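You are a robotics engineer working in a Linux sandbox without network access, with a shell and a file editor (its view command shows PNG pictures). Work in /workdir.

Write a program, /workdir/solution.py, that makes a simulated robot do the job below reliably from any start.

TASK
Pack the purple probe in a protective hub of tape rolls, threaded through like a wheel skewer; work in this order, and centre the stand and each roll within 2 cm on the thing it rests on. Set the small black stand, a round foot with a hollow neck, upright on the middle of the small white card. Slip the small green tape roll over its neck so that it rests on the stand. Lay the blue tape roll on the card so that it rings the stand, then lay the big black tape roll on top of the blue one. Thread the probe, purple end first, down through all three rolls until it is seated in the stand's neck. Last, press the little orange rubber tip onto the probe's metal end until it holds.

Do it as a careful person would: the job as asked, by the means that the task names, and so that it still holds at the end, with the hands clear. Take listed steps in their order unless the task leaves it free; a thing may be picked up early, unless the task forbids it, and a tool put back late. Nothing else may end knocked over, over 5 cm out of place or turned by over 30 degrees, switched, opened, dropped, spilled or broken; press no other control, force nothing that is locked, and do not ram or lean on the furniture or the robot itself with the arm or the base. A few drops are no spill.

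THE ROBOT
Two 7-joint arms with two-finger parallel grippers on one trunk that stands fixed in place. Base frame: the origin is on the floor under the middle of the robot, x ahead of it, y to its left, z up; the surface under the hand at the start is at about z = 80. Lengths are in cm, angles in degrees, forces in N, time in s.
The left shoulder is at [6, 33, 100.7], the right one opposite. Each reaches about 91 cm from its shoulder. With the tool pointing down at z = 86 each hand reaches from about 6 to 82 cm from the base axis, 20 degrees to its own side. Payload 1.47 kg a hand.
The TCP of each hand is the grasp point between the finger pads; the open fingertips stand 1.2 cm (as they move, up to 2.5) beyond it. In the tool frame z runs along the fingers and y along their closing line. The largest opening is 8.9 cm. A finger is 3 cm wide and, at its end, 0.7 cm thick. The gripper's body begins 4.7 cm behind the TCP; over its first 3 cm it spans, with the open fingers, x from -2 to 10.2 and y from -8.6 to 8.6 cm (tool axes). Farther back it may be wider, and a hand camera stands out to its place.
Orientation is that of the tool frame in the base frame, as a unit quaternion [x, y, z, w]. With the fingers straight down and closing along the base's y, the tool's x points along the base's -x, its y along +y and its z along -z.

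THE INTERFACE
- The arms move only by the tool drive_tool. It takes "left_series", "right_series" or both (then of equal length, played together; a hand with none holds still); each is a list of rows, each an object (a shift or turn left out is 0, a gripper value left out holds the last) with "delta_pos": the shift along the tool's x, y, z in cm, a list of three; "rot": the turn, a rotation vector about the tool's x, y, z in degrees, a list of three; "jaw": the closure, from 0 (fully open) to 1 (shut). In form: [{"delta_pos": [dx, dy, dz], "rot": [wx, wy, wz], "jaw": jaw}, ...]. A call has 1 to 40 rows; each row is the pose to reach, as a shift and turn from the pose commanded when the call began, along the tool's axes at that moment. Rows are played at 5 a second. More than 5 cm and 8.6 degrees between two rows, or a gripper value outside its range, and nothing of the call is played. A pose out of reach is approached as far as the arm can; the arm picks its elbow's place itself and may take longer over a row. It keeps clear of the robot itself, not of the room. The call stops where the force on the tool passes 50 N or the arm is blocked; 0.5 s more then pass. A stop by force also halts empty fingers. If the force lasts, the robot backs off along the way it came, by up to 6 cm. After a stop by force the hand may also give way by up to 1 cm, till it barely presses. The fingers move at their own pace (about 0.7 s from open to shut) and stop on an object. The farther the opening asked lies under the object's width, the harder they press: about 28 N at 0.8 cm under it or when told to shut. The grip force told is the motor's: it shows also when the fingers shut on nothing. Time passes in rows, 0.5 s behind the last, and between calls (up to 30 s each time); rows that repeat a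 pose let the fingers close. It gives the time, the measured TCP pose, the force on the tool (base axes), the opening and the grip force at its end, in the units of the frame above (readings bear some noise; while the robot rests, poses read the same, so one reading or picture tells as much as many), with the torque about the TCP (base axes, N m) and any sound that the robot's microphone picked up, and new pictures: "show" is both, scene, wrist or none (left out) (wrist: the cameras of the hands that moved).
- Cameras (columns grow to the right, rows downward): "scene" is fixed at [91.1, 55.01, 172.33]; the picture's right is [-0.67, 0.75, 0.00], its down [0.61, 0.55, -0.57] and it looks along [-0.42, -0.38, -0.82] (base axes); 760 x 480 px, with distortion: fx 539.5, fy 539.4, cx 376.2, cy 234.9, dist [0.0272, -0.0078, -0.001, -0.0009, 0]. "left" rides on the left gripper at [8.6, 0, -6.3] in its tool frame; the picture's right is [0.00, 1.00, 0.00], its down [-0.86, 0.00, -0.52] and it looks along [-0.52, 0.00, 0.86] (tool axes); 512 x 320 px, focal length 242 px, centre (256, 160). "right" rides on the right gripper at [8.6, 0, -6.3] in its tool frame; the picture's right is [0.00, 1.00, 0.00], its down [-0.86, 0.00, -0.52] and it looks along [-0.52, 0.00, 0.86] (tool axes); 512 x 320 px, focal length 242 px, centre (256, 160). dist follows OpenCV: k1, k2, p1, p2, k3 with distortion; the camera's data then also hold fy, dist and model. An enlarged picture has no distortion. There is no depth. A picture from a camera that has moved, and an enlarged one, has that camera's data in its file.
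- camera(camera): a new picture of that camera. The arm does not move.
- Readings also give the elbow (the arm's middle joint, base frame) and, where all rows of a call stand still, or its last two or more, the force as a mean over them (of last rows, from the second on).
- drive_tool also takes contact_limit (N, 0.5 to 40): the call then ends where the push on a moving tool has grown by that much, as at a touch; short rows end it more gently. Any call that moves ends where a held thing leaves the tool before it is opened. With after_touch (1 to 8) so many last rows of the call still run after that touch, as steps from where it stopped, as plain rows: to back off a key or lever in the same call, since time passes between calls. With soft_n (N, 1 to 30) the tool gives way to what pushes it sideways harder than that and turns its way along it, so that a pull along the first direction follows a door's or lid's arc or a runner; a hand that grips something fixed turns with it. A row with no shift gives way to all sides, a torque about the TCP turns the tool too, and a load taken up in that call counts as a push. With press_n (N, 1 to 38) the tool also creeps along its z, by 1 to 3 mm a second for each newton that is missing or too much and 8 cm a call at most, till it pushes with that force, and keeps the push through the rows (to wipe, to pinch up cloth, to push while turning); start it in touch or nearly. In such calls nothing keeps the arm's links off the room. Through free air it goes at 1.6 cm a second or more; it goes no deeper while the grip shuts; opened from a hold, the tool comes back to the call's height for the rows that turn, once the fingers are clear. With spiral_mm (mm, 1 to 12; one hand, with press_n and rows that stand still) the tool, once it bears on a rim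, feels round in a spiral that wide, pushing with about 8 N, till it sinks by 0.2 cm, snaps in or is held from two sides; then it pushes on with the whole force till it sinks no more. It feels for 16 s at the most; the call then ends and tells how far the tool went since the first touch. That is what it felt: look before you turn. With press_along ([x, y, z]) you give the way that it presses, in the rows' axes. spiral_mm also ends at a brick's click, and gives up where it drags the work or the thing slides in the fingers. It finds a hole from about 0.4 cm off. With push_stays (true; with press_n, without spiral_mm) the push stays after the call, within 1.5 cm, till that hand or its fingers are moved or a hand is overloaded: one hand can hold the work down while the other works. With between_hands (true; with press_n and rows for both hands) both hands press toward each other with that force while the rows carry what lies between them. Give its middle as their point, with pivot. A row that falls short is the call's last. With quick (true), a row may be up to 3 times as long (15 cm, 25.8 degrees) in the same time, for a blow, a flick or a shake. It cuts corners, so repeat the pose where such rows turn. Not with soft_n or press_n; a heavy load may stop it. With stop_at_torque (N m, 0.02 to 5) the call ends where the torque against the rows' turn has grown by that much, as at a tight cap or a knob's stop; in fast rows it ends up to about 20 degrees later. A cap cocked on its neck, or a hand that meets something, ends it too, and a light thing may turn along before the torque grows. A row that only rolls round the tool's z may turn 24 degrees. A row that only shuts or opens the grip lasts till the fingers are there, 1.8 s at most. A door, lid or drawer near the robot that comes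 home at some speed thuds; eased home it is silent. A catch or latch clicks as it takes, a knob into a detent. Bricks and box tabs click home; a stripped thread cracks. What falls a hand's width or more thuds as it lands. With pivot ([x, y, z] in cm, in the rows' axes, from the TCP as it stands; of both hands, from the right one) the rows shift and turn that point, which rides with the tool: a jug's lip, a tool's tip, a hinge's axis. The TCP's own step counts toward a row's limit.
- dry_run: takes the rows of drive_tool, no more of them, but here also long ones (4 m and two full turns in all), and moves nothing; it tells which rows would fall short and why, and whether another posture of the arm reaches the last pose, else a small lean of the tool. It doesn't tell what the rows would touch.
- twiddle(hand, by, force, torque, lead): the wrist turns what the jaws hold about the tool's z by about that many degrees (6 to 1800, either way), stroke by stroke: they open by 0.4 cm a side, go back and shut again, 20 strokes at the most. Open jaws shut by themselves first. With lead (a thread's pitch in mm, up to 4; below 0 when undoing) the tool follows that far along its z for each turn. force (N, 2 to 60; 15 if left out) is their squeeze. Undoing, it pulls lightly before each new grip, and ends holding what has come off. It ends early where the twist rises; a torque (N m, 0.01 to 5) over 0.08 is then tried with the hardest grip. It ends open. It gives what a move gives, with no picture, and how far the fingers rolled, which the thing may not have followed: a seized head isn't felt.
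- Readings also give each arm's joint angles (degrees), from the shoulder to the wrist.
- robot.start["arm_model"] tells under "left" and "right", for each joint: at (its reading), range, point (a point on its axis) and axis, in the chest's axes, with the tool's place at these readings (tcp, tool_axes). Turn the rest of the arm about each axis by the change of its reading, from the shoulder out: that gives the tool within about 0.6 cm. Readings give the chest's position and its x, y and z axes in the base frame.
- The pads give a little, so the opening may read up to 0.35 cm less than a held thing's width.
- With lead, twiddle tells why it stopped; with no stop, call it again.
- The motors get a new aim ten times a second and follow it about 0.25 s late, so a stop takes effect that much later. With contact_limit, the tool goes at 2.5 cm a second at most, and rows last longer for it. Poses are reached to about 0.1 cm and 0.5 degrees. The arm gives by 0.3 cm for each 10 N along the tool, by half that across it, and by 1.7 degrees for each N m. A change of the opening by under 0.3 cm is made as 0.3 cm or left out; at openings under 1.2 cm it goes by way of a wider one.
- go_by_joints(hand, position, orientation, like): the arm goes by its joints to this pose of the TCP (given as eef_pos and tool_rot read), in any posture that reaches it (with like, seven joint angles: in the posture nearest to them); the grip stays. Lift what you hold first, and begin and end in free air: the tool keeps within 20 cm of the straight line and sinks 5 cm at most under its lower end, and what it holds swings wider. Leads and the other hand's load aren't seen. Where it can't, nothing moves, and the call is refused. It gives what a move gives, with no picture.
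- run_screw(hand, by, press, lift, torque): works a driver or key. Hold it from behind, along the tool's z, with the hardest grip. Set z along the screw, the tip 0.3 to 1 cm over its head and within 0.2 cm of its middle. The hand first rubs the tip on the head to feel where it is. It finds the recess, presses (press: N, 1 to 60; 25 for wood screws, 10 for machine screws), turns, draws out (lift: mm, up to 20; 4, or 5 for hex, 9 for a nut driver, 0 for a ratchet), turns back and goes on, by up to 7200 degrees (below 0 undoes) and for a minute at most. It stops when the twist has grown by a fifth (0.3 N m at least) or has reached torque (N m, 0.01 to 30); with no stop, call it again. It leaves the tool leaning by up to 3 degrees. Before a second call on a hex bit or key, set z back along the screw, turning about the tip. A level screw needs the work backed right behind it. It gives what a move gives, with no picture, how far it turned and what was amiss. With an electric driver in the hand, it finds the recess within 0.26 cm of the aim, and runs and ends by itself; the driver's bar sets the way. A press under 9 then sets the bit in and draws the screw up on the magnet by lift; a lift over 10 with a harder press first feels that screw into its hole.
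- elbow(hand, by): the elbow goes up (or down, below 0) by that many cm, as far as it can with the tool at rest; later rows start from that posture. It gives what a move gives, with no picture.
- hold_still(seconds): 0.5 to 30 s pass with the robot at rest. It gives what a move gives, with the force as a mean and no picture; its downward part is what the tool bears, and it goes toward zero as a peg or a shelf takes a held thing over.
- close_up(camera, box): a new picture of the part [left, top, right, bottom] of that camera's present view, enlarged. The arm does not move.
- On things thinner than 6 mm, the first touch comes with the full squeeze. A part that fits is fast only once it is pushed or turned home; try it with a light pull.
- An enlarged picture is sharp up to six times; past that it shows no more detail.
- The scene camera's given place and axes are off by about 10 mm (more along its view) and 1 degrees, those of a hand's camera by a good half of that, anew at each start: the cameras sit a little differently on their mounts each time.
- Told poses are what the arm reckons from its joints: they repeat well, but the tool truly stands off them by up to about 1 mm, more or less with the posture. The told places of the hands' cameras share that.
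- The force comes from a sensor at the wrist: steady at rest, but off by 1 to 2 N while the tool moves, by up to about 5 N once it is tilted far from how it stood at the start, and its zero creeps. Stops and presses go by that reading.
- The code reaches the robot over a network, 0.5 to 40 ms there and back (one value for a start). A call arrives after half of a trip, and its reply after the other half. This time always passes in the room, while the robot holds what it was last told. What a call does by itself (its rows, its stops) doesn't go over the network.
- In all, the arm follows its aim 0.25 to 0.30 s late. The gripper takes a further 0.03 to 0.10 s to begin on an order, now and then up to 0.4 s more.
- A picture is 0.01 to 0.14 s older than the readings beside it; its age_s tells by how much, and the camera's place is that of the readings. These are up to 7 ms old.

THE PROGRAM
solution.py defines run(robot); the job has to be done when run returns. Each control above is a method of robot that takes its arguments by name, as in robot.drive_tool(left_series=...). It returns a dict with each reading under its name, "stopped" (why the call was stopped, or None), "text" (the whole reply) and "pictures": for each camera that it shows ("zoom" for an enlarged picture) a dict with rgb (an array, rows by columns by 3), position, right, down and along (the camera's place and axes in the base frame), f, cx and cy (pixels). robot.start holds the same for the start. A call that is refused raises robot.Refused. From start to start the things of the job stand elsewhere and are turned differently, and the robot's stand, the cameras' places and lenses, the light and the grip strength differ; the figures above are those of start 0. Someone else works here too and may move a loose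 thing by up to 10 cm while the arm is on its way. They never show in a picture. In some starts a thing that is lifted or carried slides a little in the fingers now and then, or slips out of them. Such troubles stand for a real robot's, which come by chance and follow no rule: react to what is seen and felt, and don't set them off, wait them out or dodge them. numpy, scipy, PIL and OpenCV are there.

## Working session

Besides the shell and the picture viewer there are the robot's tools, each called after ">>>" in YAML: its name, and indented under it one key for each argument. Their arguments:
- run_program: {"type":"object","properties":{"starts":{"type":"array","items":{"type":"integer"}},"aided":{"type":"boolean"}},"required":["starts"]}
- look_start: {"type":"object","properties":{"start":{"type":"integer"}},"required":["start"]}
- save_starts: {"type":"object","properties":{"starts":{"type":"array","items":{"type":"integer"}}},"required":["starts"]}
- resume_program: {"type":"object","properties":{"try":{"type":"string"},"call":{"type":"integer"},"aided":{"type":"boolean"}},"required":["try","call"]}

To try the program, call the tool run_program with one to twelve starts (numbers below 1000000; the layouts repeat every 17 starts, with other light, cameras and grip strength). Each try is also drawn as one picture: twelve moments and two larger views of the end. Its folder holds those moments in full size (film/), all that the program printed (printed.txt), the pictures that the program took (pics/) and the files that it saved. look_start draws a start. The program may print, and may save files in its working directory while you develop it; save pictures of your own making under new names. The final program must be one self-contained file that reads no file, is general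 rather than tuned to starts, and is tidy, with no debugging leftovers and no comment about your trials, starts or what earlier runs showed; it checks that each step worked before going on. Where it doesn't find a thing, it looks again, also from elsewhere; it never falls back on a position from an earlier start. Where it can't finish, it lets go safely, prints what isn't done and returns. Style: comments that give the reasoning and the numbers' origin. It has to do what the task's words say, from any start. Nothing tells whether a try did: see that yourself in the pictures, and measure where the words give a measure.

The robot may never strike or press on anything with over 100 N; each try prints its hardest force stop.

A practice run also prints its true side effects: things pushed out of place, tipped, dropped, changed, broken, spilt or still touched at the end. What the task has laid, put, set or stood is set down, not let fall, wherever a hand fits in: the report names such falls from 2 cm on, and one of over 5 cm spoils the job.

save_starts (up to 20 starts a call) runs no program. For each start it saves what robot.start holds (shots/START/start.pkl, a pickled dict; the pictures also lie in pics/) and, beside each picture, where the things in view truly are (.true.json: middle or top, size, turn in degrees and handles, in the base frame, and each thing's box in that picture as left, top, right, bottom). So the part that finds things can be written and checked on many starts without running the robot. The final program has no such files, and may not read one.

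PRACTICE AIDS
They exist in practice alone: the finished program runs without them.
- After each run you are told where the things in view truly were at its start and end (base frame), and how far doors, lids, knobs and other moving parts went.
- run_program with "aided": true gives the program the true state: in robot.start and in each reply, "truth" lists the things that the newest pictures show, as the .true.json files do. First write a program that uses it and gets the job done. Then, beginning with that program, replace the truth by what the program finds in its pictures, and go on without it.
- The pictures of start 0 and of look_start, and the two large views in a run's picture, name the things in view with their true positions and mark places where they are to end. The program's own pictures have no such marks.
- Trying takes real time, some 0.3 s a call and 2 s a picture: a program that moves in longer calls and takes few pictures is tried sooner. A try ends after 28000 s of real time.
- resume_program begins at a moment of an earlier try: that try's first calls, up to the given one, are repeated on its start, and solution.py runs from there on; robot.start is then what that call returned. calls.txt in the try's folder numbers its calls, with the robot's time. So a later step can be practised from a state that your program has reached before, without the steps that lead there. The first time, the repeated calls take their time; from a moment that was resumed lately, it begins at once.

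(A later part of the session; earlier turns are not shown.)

View /workdir/pics/m0.png

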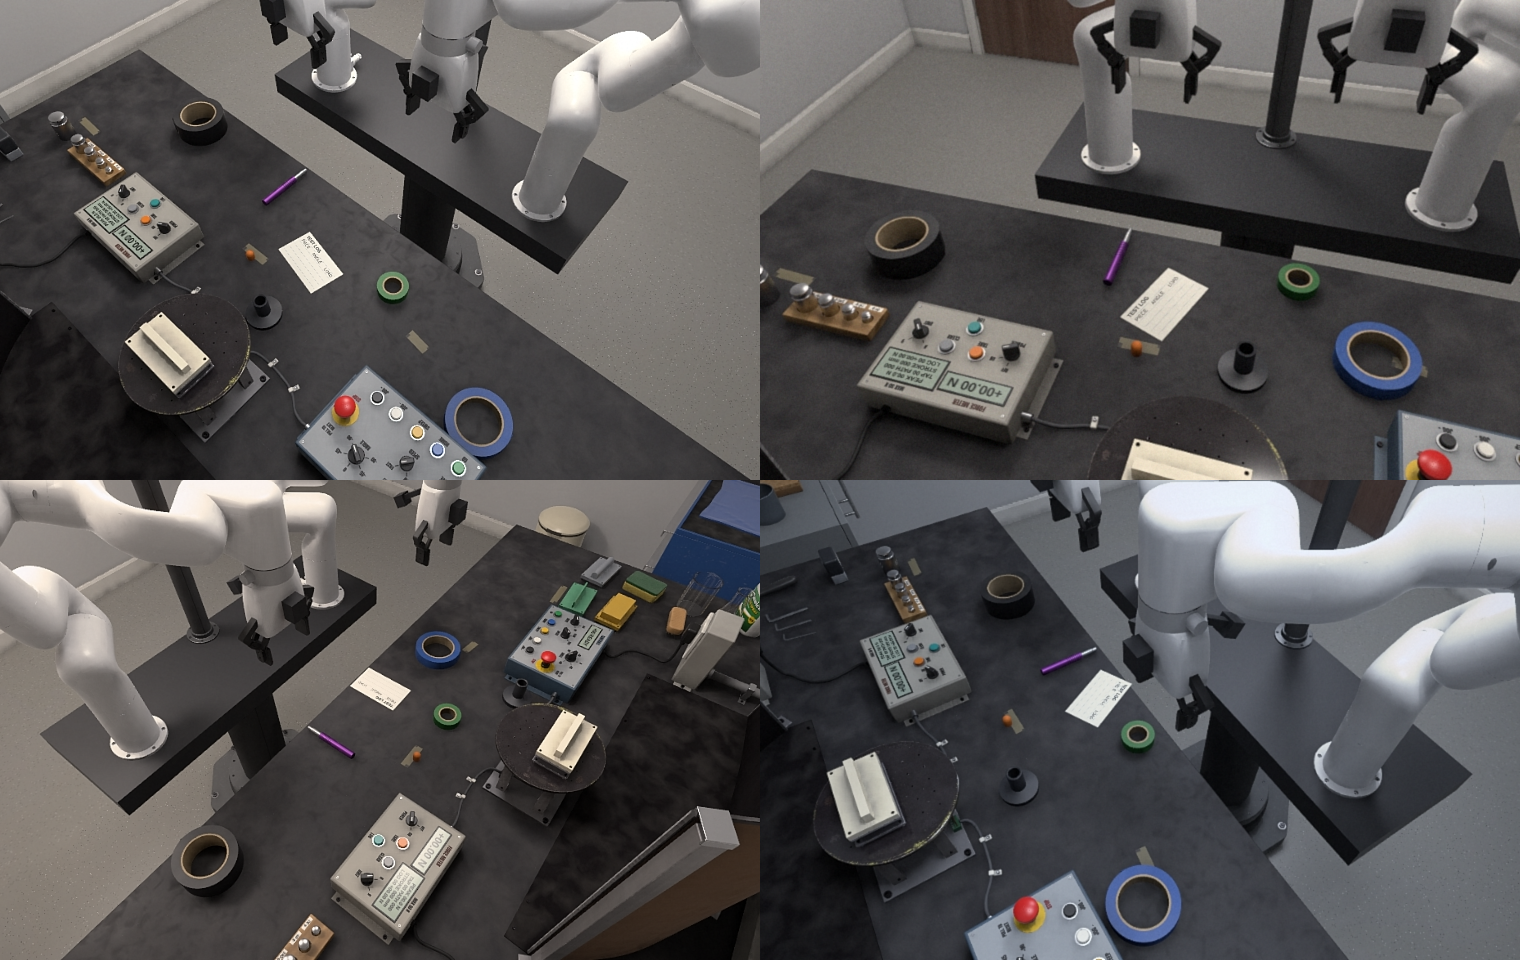

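View /workdir/pics/m4.png

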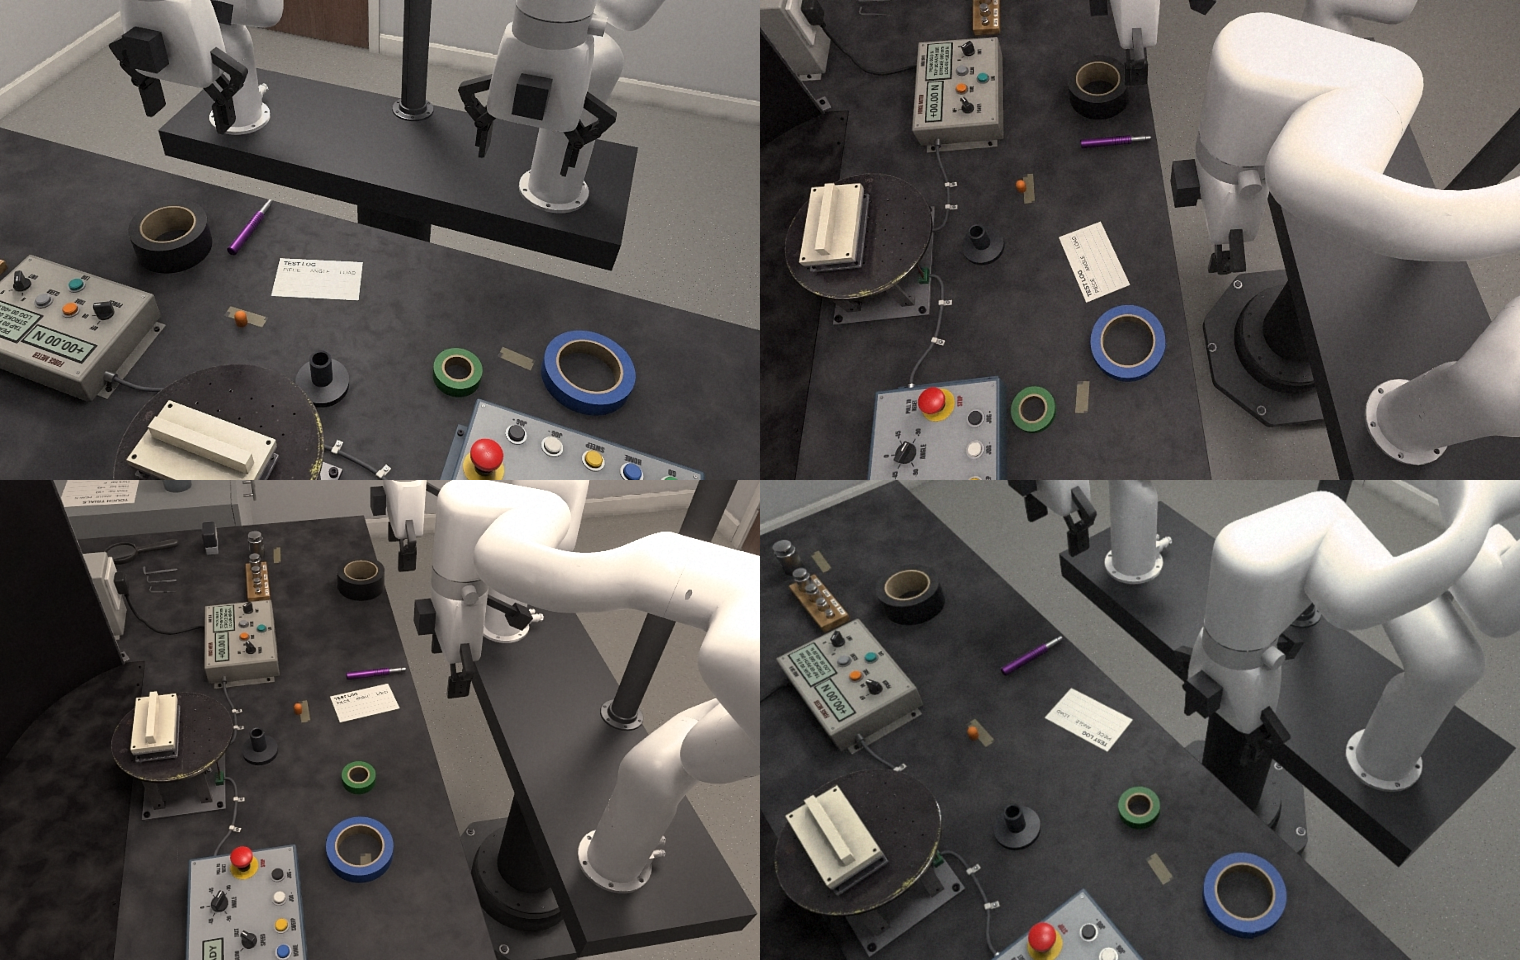

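View /workdir/pics/m8.png

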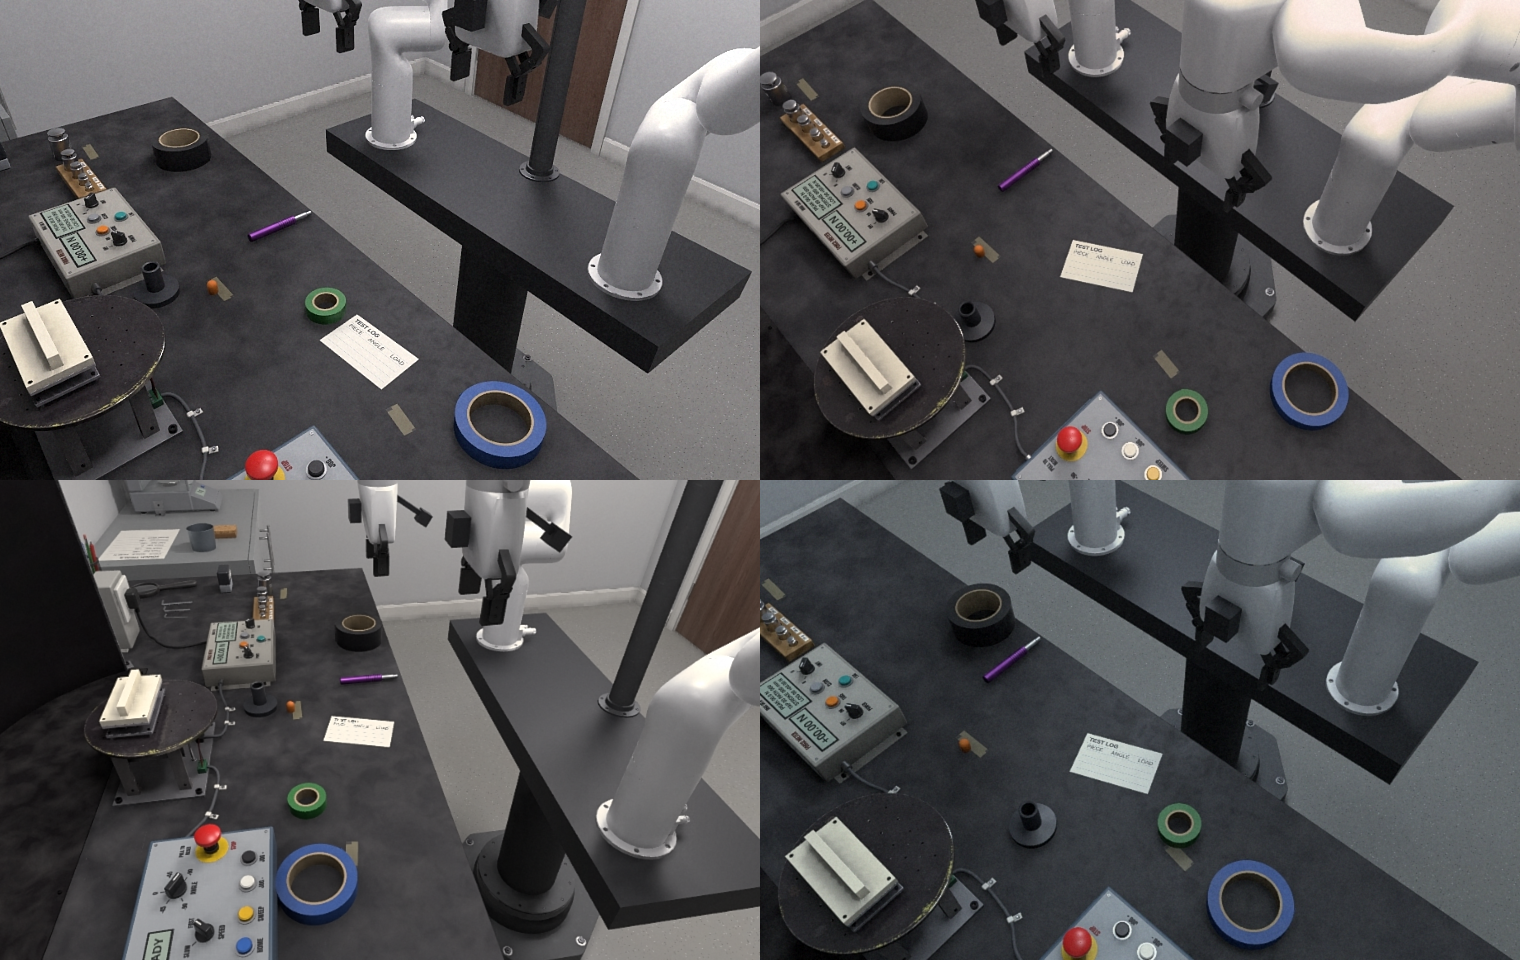

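View /workdir/pics/m12.png

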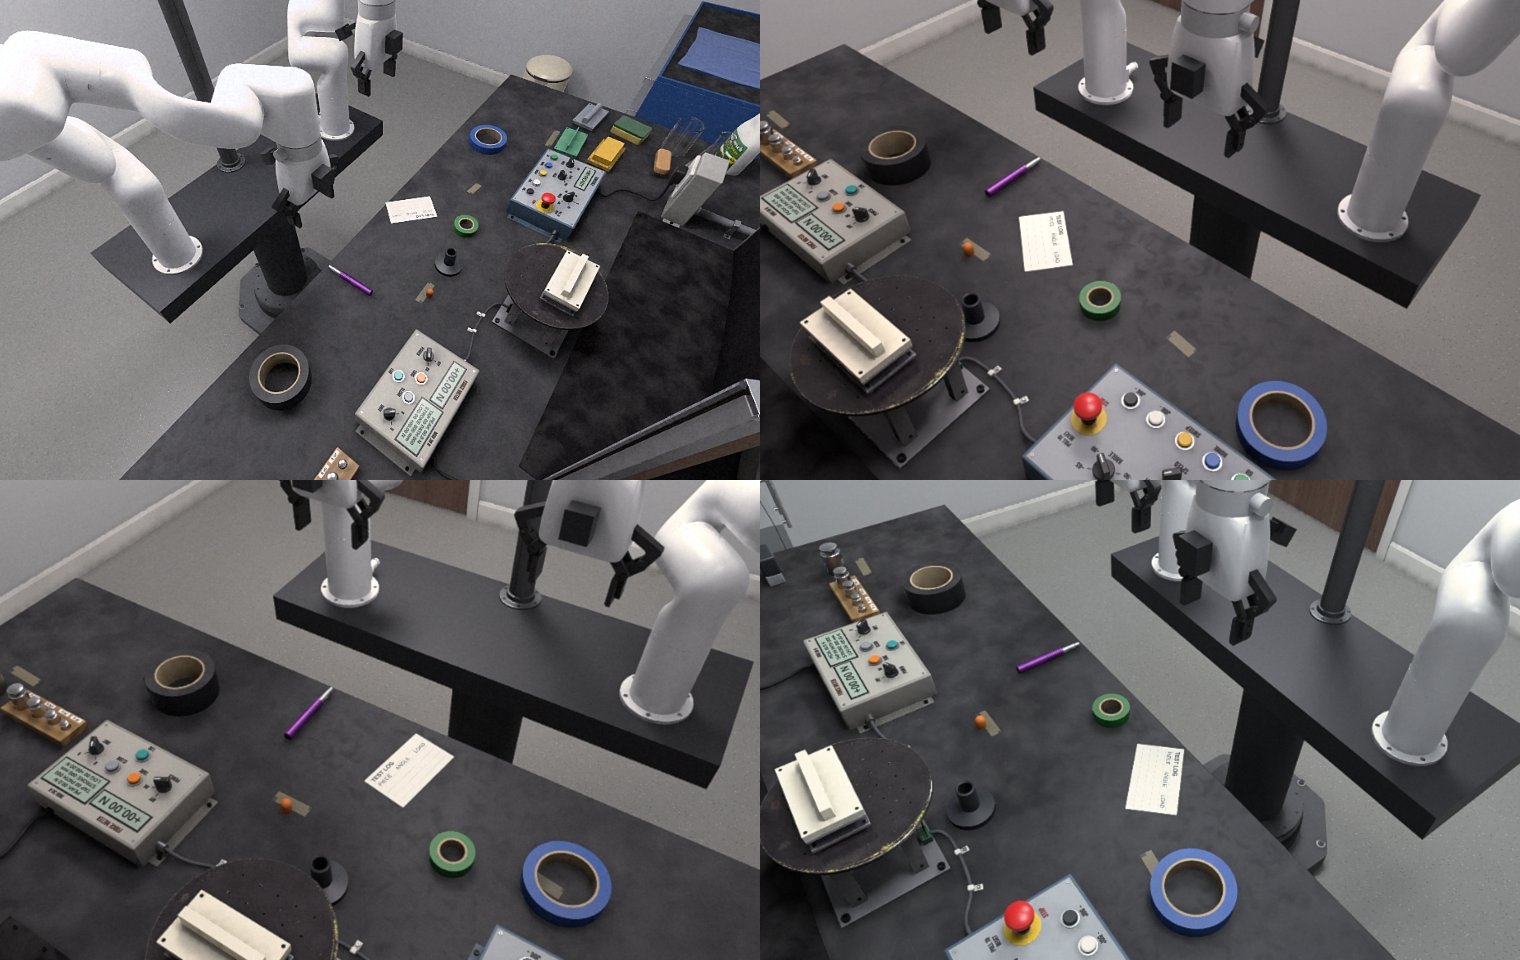

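```bash
mkdir -p /workdir/dev && cd /workdir && cat > dev/base.py <<'EOF'
import numpy as np, cv2, pickle, time
from scipy.spatial.transform import Rotation as Rot

def down(yaw=0, tilt=0):
    # yaw 0: tool x along -x.  tilt>0: turn about the tool's y
    return Rot.from_euler('z', yaw, degrees=True).as_matrix() @ np.diag([-1., 1, -1]) @ Rot.from_euler('y', tilt, degrees=True).as_matrix()

class Bot:
    def __init__(s, robot):
        s.r = robot; s.last = robot.start; s.log = []
    def pose(s, h):
        return np.array(s.last[h+'_eef_pos'], float), Rot.from_quat(s.last[h+'_tool_rot']).as_matrix()
    def rows(s, h, p, R, step=4.0, ang=7.5, jaw=None):
        p0, R0 = s.pose(h)
        if R is None: R = R0
        d = R0.T @ (np.array(p) - p0); w = Rot.from_matrix(R0.T @ R).as_rotvec(degrees=True)
        n = int(max(1, np.ceil(np.linalg.norm(d)/step), np.ceil(np.linalg.norm(w)/ang)))
        n = min(n, 40)
        rows = [dict(delta_pos=(d*(i+1)/n).tolist(), rot=(w*(i+1)/n).tolist()) for i in range(n)]
        if jaw is not None:
            for r in rows: r['jaw'] = jaw
        return rows
    def move(s, h, p, R=None, step=4.0, jaw=None, **kw):
        s.last = s.r.drive_tool(**{h+'_series': s.rows(h, p, R, step, jaw=jaw)}, **kw)
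        q, Q = s.pose(h)
        print('move', h, np.round(p,2), '->', q, 'F', s.last[h+'_force'], 'w', s.last[h+'_width'], 'stop', s.last['stopped'], 'J', s.last[h+'_joint angles'], 't', s.last['time_s'])
        return s.last
    def jaw(s, h, j, n=4):
        s.last = s.r.drive_tool(**{h+'_series': [dict(jaw=j)]*n})
        print('jaw', h, j, s.last[h+'_width'], s.last[h+'_grip_force'], s.last[h+'_force'])
    def pic(s, cam, box=None, name=None):
        r = s.r.camera(camera=cam) if box is None else s.r.close_up(camera=cam, box=[int(b) for b in box])
        p = r['pictures'][cam if box is None else 'zoom']
        if name:
            cv2.imwrite(name+'.png', p['rgb'][:, :, ::-1])
            pickle.dump(dict(p=p, last={k: v for k, v in s.last.items() if k != 'pictures'}, truth=r.get('truth')), open(name+'.pkl', 'wb'))
        return p

def proj(p, X):
    d = np.asarray(X) - p['position']; z = d @ p['along']
    return np.stack([p['cx'] + p['f']*(d @ p['right'])/z, p['cy'] + p.get('fy', p['f'])*(d @ p['down'])/z], -1)
EOF
cat > solution.py <<'EOF'
import sys; sys.path.insert(0, '/workdir/dev')
from base import *
def run(robot):
    b = Bot(robot)
    print(robot.start.keys())
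    print(robot.start['truth'])
    T = {t['name']: np.array(t.get('centre', t.get('top'))) for t in robot.start['truth']}
    def look(h, name, dist, R, half):
        cam = np.array([8.6, 0, -6.3]); al = np.array([-0.52, 0, 0.855])
        tgt = T[name]
        # thing 14 degrees above the picture's middle
        v = Rot.from_euler('y', 12, degrees=True).apply(al)
        p = tgt - R @ (cam + v*dist)
        b.move(h, p, R)
        P = b.pic(h, name=f'{name}_{h}_full'.replace(' ', '_'))
        u = proj(P, tgt); k = half*242/dist
        Z = b.pic(h, [u[0]-k*1.3, u[1]-k, u[0]+k*1.3, u[1]+k], name=f'{name}_{h}_zoom'.replace(' ', '_'))
        print({k: (v if k != 'rgb' else v.shape) for k, v in Z.items()})
    look('right', 'touch probe', 19, down(90), 6)
    look('right', 'rubber tip', 16, down(0), 2.5)
    look('right', 'duct tape', 24, down(0), 8)
    look('left', 'probe stand', 22, down(0), 5)
    look('left', 'insulating tape', 20, down(0), 4.5)
    look('left', 'masking tape', 22, down(0), 8)
    print(b.last['text'])
    b.pic('scene', name='scene_end')
EOF
```

```text
(no output)
```

>>> run_program:
  starts: [1]
  aided: true

```text
start 1: the program ran to its end; ended at 17 s after 19 calls; force stops 0; side effects: none; picture: runs/002_start1/film.png
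truly, at the start (base frame, cm): probe stand middle [57.3, 3.0, 82.7], turned -107.0 degrees; test log card middle [47.8, -10.4, 80.0], turned 160.0 degrees; insulating tape middle [38.9, 8.6, 80.9], turned -64.0 degrees; masking tape middle [51.0, 20.3, 81.2], turned 100.0 degrees; duct tape middle [49.0, -53.9, 82.4], turned -165.0 degrees; touch probe middle [40.6, -20.0, 80.8], turned -90.0 degrees; probe stand well top [57.3, 3.0, 80.8], turned -107.0 degrees; rubber tip middle [58.0, -12.0, 81.1], turned -90.0 degrees; meter switch middle [66.3, -26.7, 85.7], turned to 60.0 degrees (shut 0.0, open 60.0); log button middle [63.7, -33.5, 85.2], slid to -0.0 (shut 0.0, open 0.4); plus jog button middle [64.2, 27.3, 85.6], slid to -0.0 (shut 0.0, open 0.4); stop knob middle [69.3, 24.9, 87.9], slid to 0.0 (shut 0.0, open 0.8); minus jog button middle [64.2, 31.3, 85.6], slid to -0.0 (shut 0.0, open 0.4); tare button middle [67.5, -31.3, 85.2], slid to -0.0 (shut 0.0, open 0.4); clear button middle [67.5, -35.7, 85.2], slid to -0.0 (shut 0.0, open 0.4)
truly, at the end (base frame, cm): probe stand middle [57.3, 3.0, 82.7], turned -107.0 degrees; test log card middle [47.8, -10.4, 80.0], turned 160.0 degrees; insulating tape middle [38.9, 8.6, 80.9], turned -64.0 degrees; masking tape middle [51.0, 20.3, 81.2], turned 100.0 degrees; duct tape middle [49.0, -53.9, 82.4], turned -165.0 degrees; touch probe middle [40.6, -20.0, 80.8], turned -90.0 degrees; probe stand well top [57.3, 3.0, 80.8], turned -107.0 degrees; plus jog button middle [64.2, 27.3, 85.6], slid to -0.0 (shut 0.0, open 0.4); minus jog button middle [64.2, 31.3, 85.6], slid to -0.0 (shut 0.0, open 0.4); stop knob middle [69.3, 24.9, 87.9], slid to 0.0 (shut 0.0, open 0.8); sweep button middle [64.2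, 35.7, 85.6], slid to -0.0 (shut 0.0, open 0.4); 100 g test weight middle [64.0, -57.5, 82.6], turned -90.0 degrees; 50 g test weight middle [64.0, -54.1, 82.2], turned -90.0 degrees; 20 g test weight middle [64.0, -51.3, 81.9], turned -90.0 degrees; 200 g test weight middle [64.0, -61.5, 83.1], turned -90.0 degrees; weight block middle [64.0, -56.9, 80.8], turned -90.0 degrees
truly, parts that move: meter switch turns from 0 (shut) to 60 (open) degrees: 60 at the start, 60 to 60 on the way, 60 at the end; log button slides from 0 (shut) to 4 (open) mm: -0 at the start, -0 to -0 on the way, -0 at the end; plus jog button slides from 0 (shut) to 4 (open) mm: -0 at the start, -0 to -0 on the way, -0 at the end; stop knob slides from 0 (shut) to 8 (open) mm: 0 at the start, 0 to 0 on the way, 0 at the end; minus jog button slides from 0 (shut) to 4 (open) mm: -0 at the start, -0 to -0 on the way, -0 at the end; tare button slides from 0 (shut) to 4 (open) mm: -0 at the start, -0 to -0 on the way, -0 at the end; clear button slides from 0 (shut) to 4 (open) mm: -0 at the start, -0 to -0 on the way, -0 at the end; unit dial turns from -40 (shut) to 40 (open) degrees: -40 at the start, -40 to -40 on the way, -40 at the end
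5194]), 'along': array([ 0.5194, -0.0021, -0.8546]), 'f': 1020.5, 'cx': 260.2, 'cy': 391.6, 'age_s': 0.027, 'rgb': (320, 512, 3)}
move right [ 49.66 -53.9   98.77] -> [ 49.69 -53.89  98.86] F [0.1, -0.7, -0.1] w 8.87 stop None J [102.7, -96.7, -49.3, 103.6, -87.0, 131.1, -155.0] t 9.5
{'position': array([ 41.23, -53.81, 105.13]), 'right': array([-0.0011,  1.    ,  0.0019]), 'down': array([ 8.562e-01, -1.000e-04,  5.167e-01]), 'along': array([ 0.5167,  0.0022, -0.8562]), 'f': 478.7, 'cx': 260.0, 'cy': 264.7, 'age_s': 0.017, 'rgb': (320, 512, 3)}
move left [58.62  3.   97.18] -> [58.6   2.94 97.29] F [0.2, 0.0, 0.2] w 8.87 stop None J [43.1, 27.8, -18.0, 79.9, 8.6, 73.5, -155.3] t 12.4
{'position': array([ 49.95,   2.92, 103.7 ]), 'right': array([-1.6e-03,  1.0e+00,  7.0e-04]), 'down': array([0.8556, 0.0009, 0.5175]), 'along': array([ 0.5175,  0.0015, -0.8556]), 'f': 705.1, 'cx': 254.5, 'cy': 308.4, 'age_s': 0.039, 'rgb': (320, 512, 3)}
move left [40.88  8.6  93.49] -> [40.81  8.6  93.38] F [0.2, 0.1, 0.1] w 8.87 stop None J [49.8, -6.5, -14.4, 129.6, -1.9, 56.7, -143.4] t 14.8
{'position': array([32.16,  8.6 , 99.8 ]), 'right': array([-0.0016,  1.    ,  0.0013]), 'down': array([8.559e-01, 7.000e-04, 5.172e-01]), 'along': array([ 0.5172,  0.0019, -0.8559]), 'f': 711.5, 'cx': 258.9, 'cy': 305.3, 'age_s': 0.021, 'rgb': (320, 512, 3)}
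move left [52.32 20.3  95.68] -> [52.41 20.35 95.67] F [0.0, 0.2, -0.2] w 8.87 stop None J [39.2, 3.0, -24.4, 115.5, 1.4, 61.8, -165.8] t 16.5
{'position': array([ 43.74,  20.32, 102.09]), 'right': array([-2.e-03,  1.e+00,  8.e-04]), 'down': array([0.8563, 0.0013, 0.5165]), 'along': array([ 0.5165,  0.0016, -0.8563]), 'f': 440.7, 'cx': 257.8, 'cy': 254.5, 'age_s': 0.044, 'rgb': (320, 512, 3)}
time_s: 16.5
left_eef_pos: [52.41, 20.35, 95.67]
left_tool_rot: [-0.001, 1.0, 0.0, 0.0]
left_force: [0.0, 0.2, -0.2]
left_wrist_torque: [-0.03, -0.01, 0.0]
left_width: 8.87
left_grip_force: 0.1
left_joint angles: [39.2, 3.0, -24.4, 115.5, 1.4, 61.8, -165.8]
left_elbow: [12.32, 30.69, 129.7]
right_eef_pos: [49.67, -53.88, 98.76]
right_tool_rot: [0.001, 1.0, -0.001, 0.0]
right_force: [0.2, -0.4, -0.2]
right_wrist_torque: [0.06, 0.04, 0.0]
right_width: 8.87
right_grip_force: 0.1
right_joint angles: [102.6, -96.7, -49.4, 103.8, -87.0, 131.0, -154.9]
right_elbow: [16.29, -60.91, 100.69]
left joints allow a turn about the tool's z of: [10.0, -340.0]
chest position: [0.0, 0.01, 100.71]
chest axes: [[1.0, 0.0, 0.0], [0.0, 1.0, 0.0], [0.0, 0.0, 1.0]]
```

```bash
cd /workdir; ls -R runs | head -80; cat runs/002_start1/printed.txt | cut -c1-400; cat runs/002_start1/calls.txt | cut -c1-200
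```

```text
runs:
002_start1

runs/002_start1:
calls.txt
duct_tape_right_full.pkl
duct_tape_right_full.png
duct_tape_right_zoom.pkl
duct_tape_right_zoom.png
film
film.png
insulating_tape_left_full.pkl
insulating_tape_left_full.png
insulating_tape_left_zoom.pkl
insulating_tape_left_zoom.png
masking_tape_left_full.pkl
masking_tape_left_full.png
masking_tape_left_zoom.pkl
masking_tape_left_zoom.png
pics
printed.txt
probe_stand_left_full.pkl
probe_stand_left_full.png
probe_stand_left_zoom.pkl
probe_stand_left_zoom.png
rubber_tip_right_full.pkl
rubber_tip_right_full.png
rubber_tip_right_zoom.pkl
rubber_tip_right_zoom.png
scene_end.pkl
scene_end.png
solution.py
touch_probe_right_full.pkl
touch_probe_right_full.png
touch_probe_right_zoom.pkl
touch_probe_right_zoom.png

runs/002_start1/film:
00_0s.png
01_0s.png
02_6s.png
03_6s.png
04_6s.png
05_12s.png
06_12s.png
07_17s.png
08_17s.png
09_17s.png
10_17s.png
11_17s.png

runs/002_start1/pics:
000_left.json
000_left.png
000_right.json
000_right.png
000_scene.json
000_scene.png
002_right.json
002_right.png
003_zoom.json
003_zoom.png
006_right.json
006_right.png
007_zoom.json
007_zoom.png
009_right.json
009_right.png
010_zoom.json
010_zoom.png
013_left.json
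013_left.png
014_zoom.json
014_zoom.png
016_left.json
016_left.png
017_zoom.json
017_zoom.png
019_left.json
019_left.png
dict_keys(['stopped', 'text', 'time_s', 'left_eef_pos', 'left_tool_rot', 'left_force', 'left_wrist_torque', 'left_width', 'left_grip_force', 'left_joint angles', 'left_elbow', 'right_eef_pos', 'right_tool_rot', 'right_force', 'right_wrist_torque', 'right_width', 'right_grip_force', 'right_joint angles', 'right_elbow', 'chest position', 'chest axes', 'truth', 'pictures', 'arm_model'])
[{'name': 'probe stand', 'centre': [57.3, 3.0, 82.7], 'size': [6.8, 6.8, 5.5], 'yaw': -107.0, 'tilt': 0, 'foot_top_z': [80.0, 85.5]}, {'name': 'test log card', 'centre': [47.8, -10.4, 80.0], 'size': [12.7, 7.6, 0.1], 'yaw': 160.0, 'tilt': 0, 'foot_top_z': [80.0, 80.1]}, {'name': 'insulating tape', 'centre': [38.9, 8.6, 80.9], 'size': [6.2, 6.2, 1.9], 'yaw': -64.0, 'tilt': 0, 'foot_top_z': [80.0, 8
move right [ 40.6  -17.69  92.44] -> [ 40.14 -17.49  93.76] F [0.3, -0.7, -0.1] w 8.87 stop None J [145.8, -115.7, -44.3, 129.4, -83.0, 140.6, -175.5] t 3.4
{'position': array([ 39.26, -25.94, 100.06]), 'right': array([-0.9927,  0.12  ,  0.0034]), 'down': array([0.1044, 0.8489, 0.5182]), 'along': array([ 0.0593,  0.5148, -0.8553]), 'f': 510.2, 'cx': 274.9, 'cy': 286.3, 'age_s': 0.035, 'rgb': (320, 512, 3)}
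move right [ 61.31 -12.    89.91] -> [ 61.36 -12.11  89.96] F [-0.1, -0.1, -0.3] w 8.87 stop None J [153.5, -92.1, -66.8, 86.7, -93.9, 113.0, -120.8] t 6.5
{'position': array([ 52.89, -11.97,  96.22]), 'right': array([ 3.1e-03,  1.0e+00, -7.0e-04]), 'down': array([ 0.8546, -0.0023,  0.5194]), 'along': array([ 0.5194, -0.0021, -0.8546]), 'f': 1020.5, 'cx': 260.2, 'cy': 391.6, 'age_s': 0.027, 'rgb': (320, 512, 3)}
move right [ 49.66 -53.9   98.77] -> [ 49.69 -53.89  98.86] F [0.1, -0.7, -0.1] w 8.87 stop None J [102.7, -96.7, -49.3, 103.6, -87.0, 131.1, -155.0] t 9.5
{'position': array([ 41.23, -53.81, 105.13]), 'right': array([-0.0011,  1.    ,  0.0019]), 'down': array([ 8.562e-01, -1.000e-04,  5.167e-01]), 'along': array([ 0.5167,  0.0022, -0.8562]), 'f': 478.7, 'cx': 260.0, 'cy': 264.7, 'age_s': 0.017, 'rgb': (320, 512, 3)}
move left [58.62  3.   97.18] -> [58.6   2.94 97.29] F [0.2, 0.0, 0.2] w 8.87 stop None J [43.1, 27.8, -18.0, 79.9, 8.6, 73.5, -155.3] t 12.4
{'position': array([ 49.95,   2.92, 103.7 ]), 'right': array([-1.6e-03,  1.0e+00,  7.0e-04]), 'down': array([0.8556, 0.0009, 0.5175]), 'along': array([ 0.5175,  0.0015, -0.8556]), 'f': 705.1, 'cx': 254.5, 'cy': 308.4, 'age_s': 0.039, 'rgb': (320, 512, 3)}
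move left [40.88  8.6  93.49] -> [40.81  8.6  93.38] F [0.2, 0.1, 0.1] w 8.87 stop None J [49.8, -6.5, -14.4, 129.6, -1.9, 56.7, -143.4] t 14.8
{'position': array([32.16,  8.6 , 99.8 ]), 'right': array([-0.0016,  1.    ,  0.0013]), 'down': array([8.559e-01, 7.000e-04, 5.172e-01]), 'along': array([ 0.5172,  0.0019, -0.8559]), 'f': 711.5, 'cx': 258.9, 'cy': 305.3, 'age_s': 0.021, 'rgb': (320, 512, 3)}
move left [52.32 20.3  95.68] -> [52.41 20.35 95.67] F [0.0, 0.2, -0.2] w 8.87 stop None J [39.2, 3.0, -24.4, 115.5, 1.4, 61.8, -165.8] t 16.5
{'position': array([ 43.74,  20.32, 102.09]), 'right': array([-2.e-03,  1.e+00,  8.e-04]), 'down': array([0.8563, 0.0013, 0.5165]), 'along': array([ 0.5165,  0.0016, -0.8563]), 'f': 440.7, 'cx': 257.8, 'cy': 254.5, 'age_s': 0.044, 'rgb': (320, 512, 3)}
time_s: 16.5
left_eef_pos: [52.41, 20.35, 95.67]
left_tool_rot: [-0.001, 1.0, 0.0, 0.0]
left_force: [0.0, 0.2, -0.2]
left_wrist_torque: [-0.03, -0.01, 0.0]
left_width: 8.87
left_grip_force: 0.1
left_joint angles: [39.2, 3.0, -24.4, 115.5, 1.4, 61.8, -165.8]
left_elbow: [12.32, 30.69, 129.7]
right_eef_pos: [49.67, -53.88, 98.76]
right_tool_rot: [0.001, 1.0, -0.001, 0.0]
right_force: [0.2, -0.4, -0.2]
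right_wrist_torque: [0.06, 0.04, 0.0]
right_width: 8.87
right_grip_force: 0.1
right_joint angles: [102.6, -96.7, -49.4, 103.8, -87.0, 131.0, -154.9]
right_elbow: [16.29, -60.91, 100.69]
left joints allow a turn about the tool's z of: [10.0, -340.0]
chest position: [0.0, 0.01, 100.71]
chest axes: [[1.0, 0.0, 0.0], [0.0, 1.0, 0.0], [0.0, 0.0, 1.0]]
1 3.4 s drive_tool
2 3.4 s camera
3 3.4 s close_up
4 6.5 s drive_tool
5 6.5 s camera
6 6.5 s close_up
7 9.5 s drive_tool
8 9.5 s camera
9 9.5 s close_up
10 12.4 s drive_tool
11 12.4 s camera
12 12.4 s close_up
13 14.8 s drive_tool
14 14.8 s camera
15 14.8 s close_up
16 16.5 s drive_tool
17 16.5 s camera
18 16.5 s close_up
19 16.6 s camera
```

View /workdir/runs/002_start1/film.png

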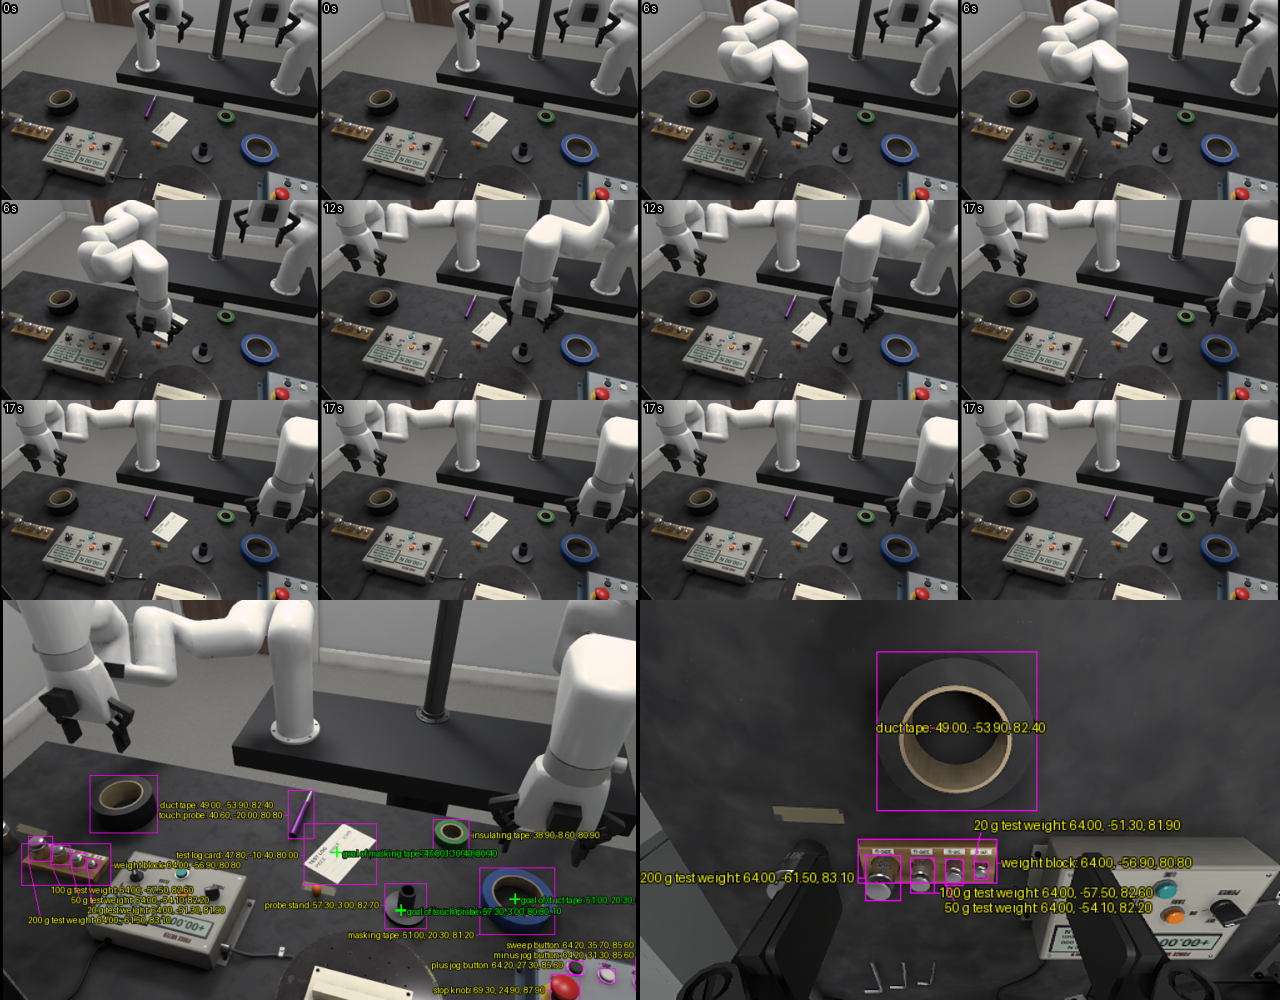

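```bash
cd /workdir; cat > dev/mont.py <<'EOF'
import sys, cv2, numpy as np
def mont(files, out, cols=3, gamma=1.0, scale=1.0, label=False):
    ims=[cv2.imread(f) if isinstance(f,str) else f for f in files]
    if scale!=1: ims=[cv2.resize(i,None,fx=scale,fy=scale,interpolation=cv2.INTER_AREA if scale<1 else cv2.INTER_CUBIC) for i in ims]
    h=max(i.shape[0] for i in ims); w=max(i.shape[1] for i in ims)
    rows=(len(ims)+cols-1)//cols
    M=np.zeros((rows*h,cols*w,3),np.uint8)
    for k,i in enumerate(ims):
        if gamma!=1: i=(255*(i/255.)**gamma).astype(np.uint8)
        i=i.copy()
        if label and isinstance(files[k],str): cv2.putText(i,files[k][-44:],(3,12),0,0.42,(0,255,255),1)
        M[k//cols*h:k//cols*h+i.shape[0],k%cols*w:k%cols*w+i.shape[1]]=i
    cv2.imwrite(out,M)
if __name__=='__main__':
    import argparse
    a=argparse.ArgumentParser(); a.add_argument('out'); a.add_argument('files',nargs='+'); a.add_argument('-c',type=int,default=3); a.add_argument('-g',type=float,default=1); a.add_argument('-s',type=float,default=1); a.add_argument('-l',action='store_true')
    a=a.parse_args(); mont(a.files,a.out,a.c,a.g,a.s,a.l)
EOF
python3 dev/mont.py pics/a.png runs/002_start1/*_zoom.png; python3 dev/mont.py pics/b.png runs/002_start1/*_full.png
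```

```text
(no output)
```

View /workdir/pics/a.png

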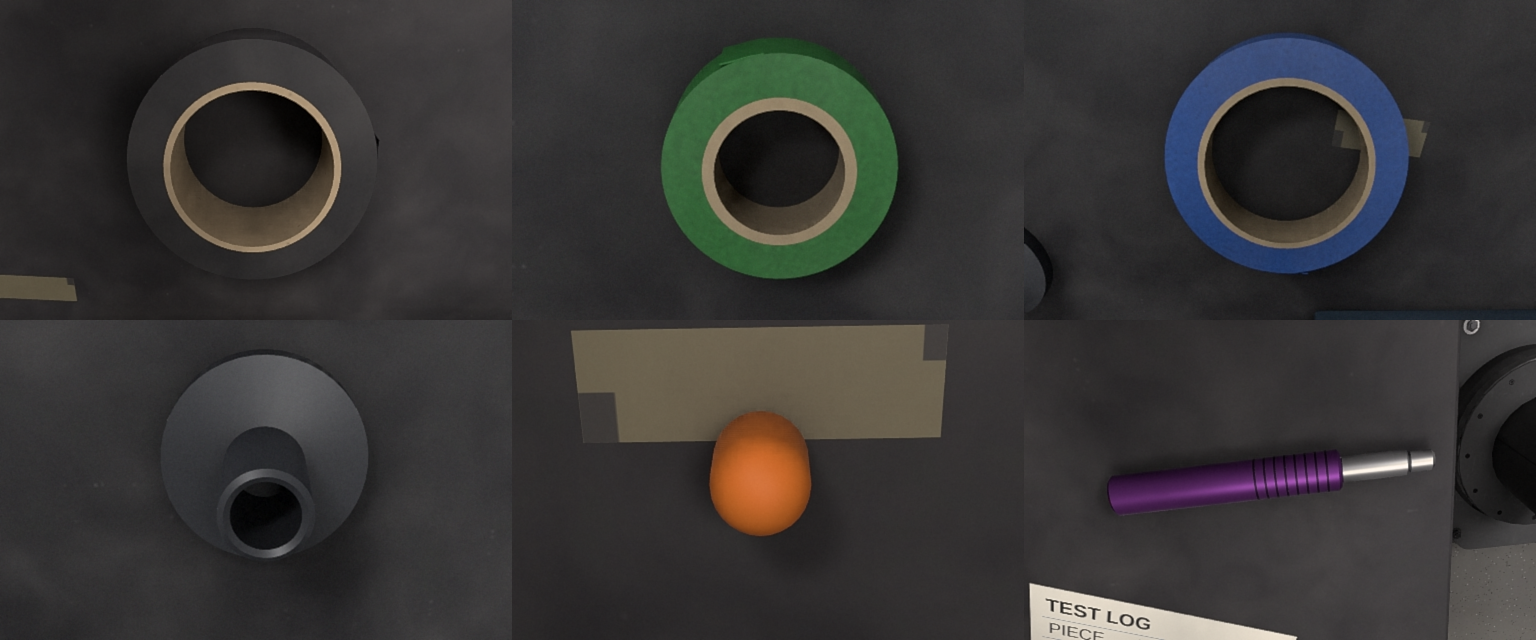

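View /workdir/pics/b.png

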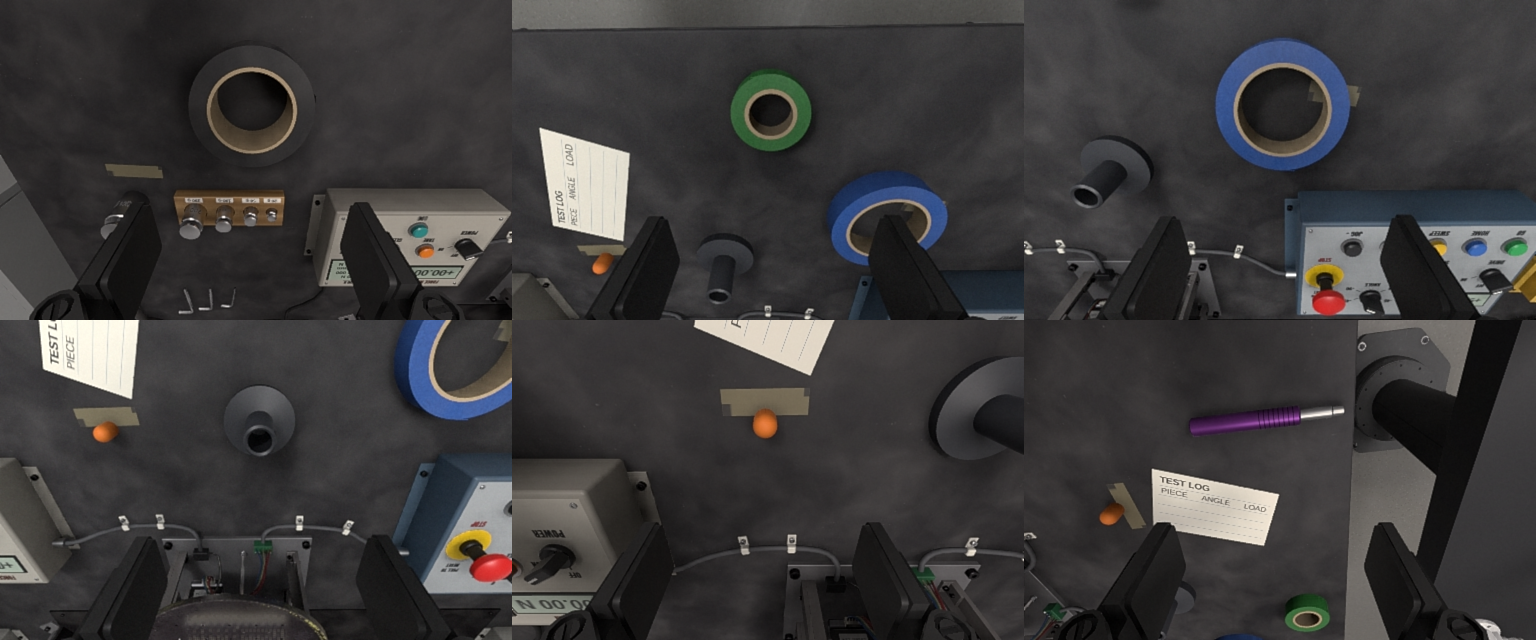

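```bash
cd /workdir; cat >> dev/base.py <<'EOF'

class Kin:
    def __init__(s, model, chest):
        s.at = np.array(model['at']); s.lim = np.array(model['range'])
        s.pt = np.array(model['point']) + np.array(chest); s.ax = np.array(model['axis']); s.ax /= np.linalg.norm(s.ax, axis=1)[:, None]
        s.tcp = np.array(model['tcp']) + np.array(chest); s.R = Rot.from_matrix(np.array(model['tool_axes']).T).as_matrix()
    def fk(s, q):
        R = np.eye(3); t = np.zeros(3); pts = []; axs = []
        for p, a, d in zip(s.pt, s.ax, np.radians(np.asarray(q) - s.at)):
            pts.append(R @ p + t); axs.append(R @ a)
            Q = cv2.Rodrigues(a*d)[0]
            t = t + R @ (p - Q @ p); R = R @ Q
        return R @ s.tcp + t, R @ s.R, np.array(pts), np.array(axs)
    def ik(s, p, R, q0, q3=0., it=80, margin=3):
        q = np.array(q0, float)
        for _ in range(it):
            P, Q, pts, axs = s.fk(q)
            e = np.r_[p - P, 20*cv2.Rodrigues(R @ Q.T)[0].ravel()]
            J = np.vstack([np.cross(axs, P - pts).T, 20*axs.T])
            w = 3.0
            J = np.vstack([J, np.eye(7)[2]*w]); e7 = np.r_[e, w*np.radians(q3 - q[2])]
            dq = np.degrees(np.linalg.solve(J.T @ J + 1.0*np.eye(7), J.T @ e7))
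            dq *= min(1, 15/np.abs(dq).max())
            qn = np.clip(q + dq, s.lim[:, 0]+margin, s.lim[:, 1]-margin)
            if np.abs(qn - q).max() < 0.01: break
            q = qn
        return q, np.linalg.norm(e)
EOF
cat > solution.py <<'EOF'
import sys; sys.path.insert(0, '/workdir/dev')
from base import *
def run(robot):
    b = Bot(robot)
    K = {h: Kin(robot.start['arm_model'][h], robot.start['chest position']) for h in ('left', 'right')}
    T = {t['name']: np.array(t.get('centre', t.get('top'))) for t in robot.start['truth']}
    def gj(h, p, R, seed=None):
        q, e = K[h].ik(np.array(p, float), R, b.last[h+'_joint angles'] if seed is None else seed)
        print('ik', np.round(q, 1), round(e, 2))
        try:
            b.last = robot.go_by_joints(hand=h, position=list(map(float, p)), orientation=Rot.from_matrix(R).as_quat().tolist(), like=q.tolist())
            print('gj', b.last[h+'_eef_pos'], b.last[h+'_joint angles'], b.last['time_s'], b.last['stopped'])
        except robot.Refused as e:
            print('refused', e)
    # overview pictures
    b.move('right', [35, -40, 115], down(-20))
    k = 0
    for p, R in [([58, 22, 118], down(0, 5)), ([58, 5, 118], down(0, 5)), ([56, -10, 118], down(0, 5)), ([48, 2, 100], down(0, 20)), ([48, 22, 100], down(0, 20)), ([58, 42, 115], down(30, 5))]:
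        b.move('left', p, R); b.pic('left', name=f'ov{k}'); k += 1
    b.move('left', [35, 40, 115], down(20))
    for p, R in [([58, -22, 118], down(0, 5)), ([58, -42, 115], down(-30, 5))]:
        b.move('right', p, R); b.pic('right', name=f'ov{k}'); k += 1
    # fingertip lengths by touch
    b.move('right', [48, -29, 90], down(-20))
    for j in [0, 0.15, 0.3, 0.5, 0.7, 0.8, 0.9, 1.0]:
        b.jaw('right', j)
        b.move('right', [48, -29, 83.2], down(-20))
        b.move('right', [48, -29, 80.5], down(-20), step=0.15, contact_limit=3)
        print(b.last['text'][-300:]) if j == 0 else None
        b.move('right', [48, -29, 84], down(-20))
    # the left camera looks level at the right gripper
    b.jaw('right', 0)
    b.move('right', [45, -10, 98], down(0))
    gj('left', [45, 22, 112], down(-90+360, 59), [60, 0, 0, 90, 0, 90, 100])
    b.pic('left', name='g0')
    b.pic('left', [156, 50, 356, 250], name='g0z')
    b.move('right', [45, -10, 98], down(-90))
    for j in [0, 0.3, 0.65, 0.85]:
        b.jaw('right', j)
        b.pic('left', name=f'g1_{j}')
        b.pic('left', [156, 120, 356, 250], name=f'g1z_{j}')
EOF
```

```text
(no output)
```

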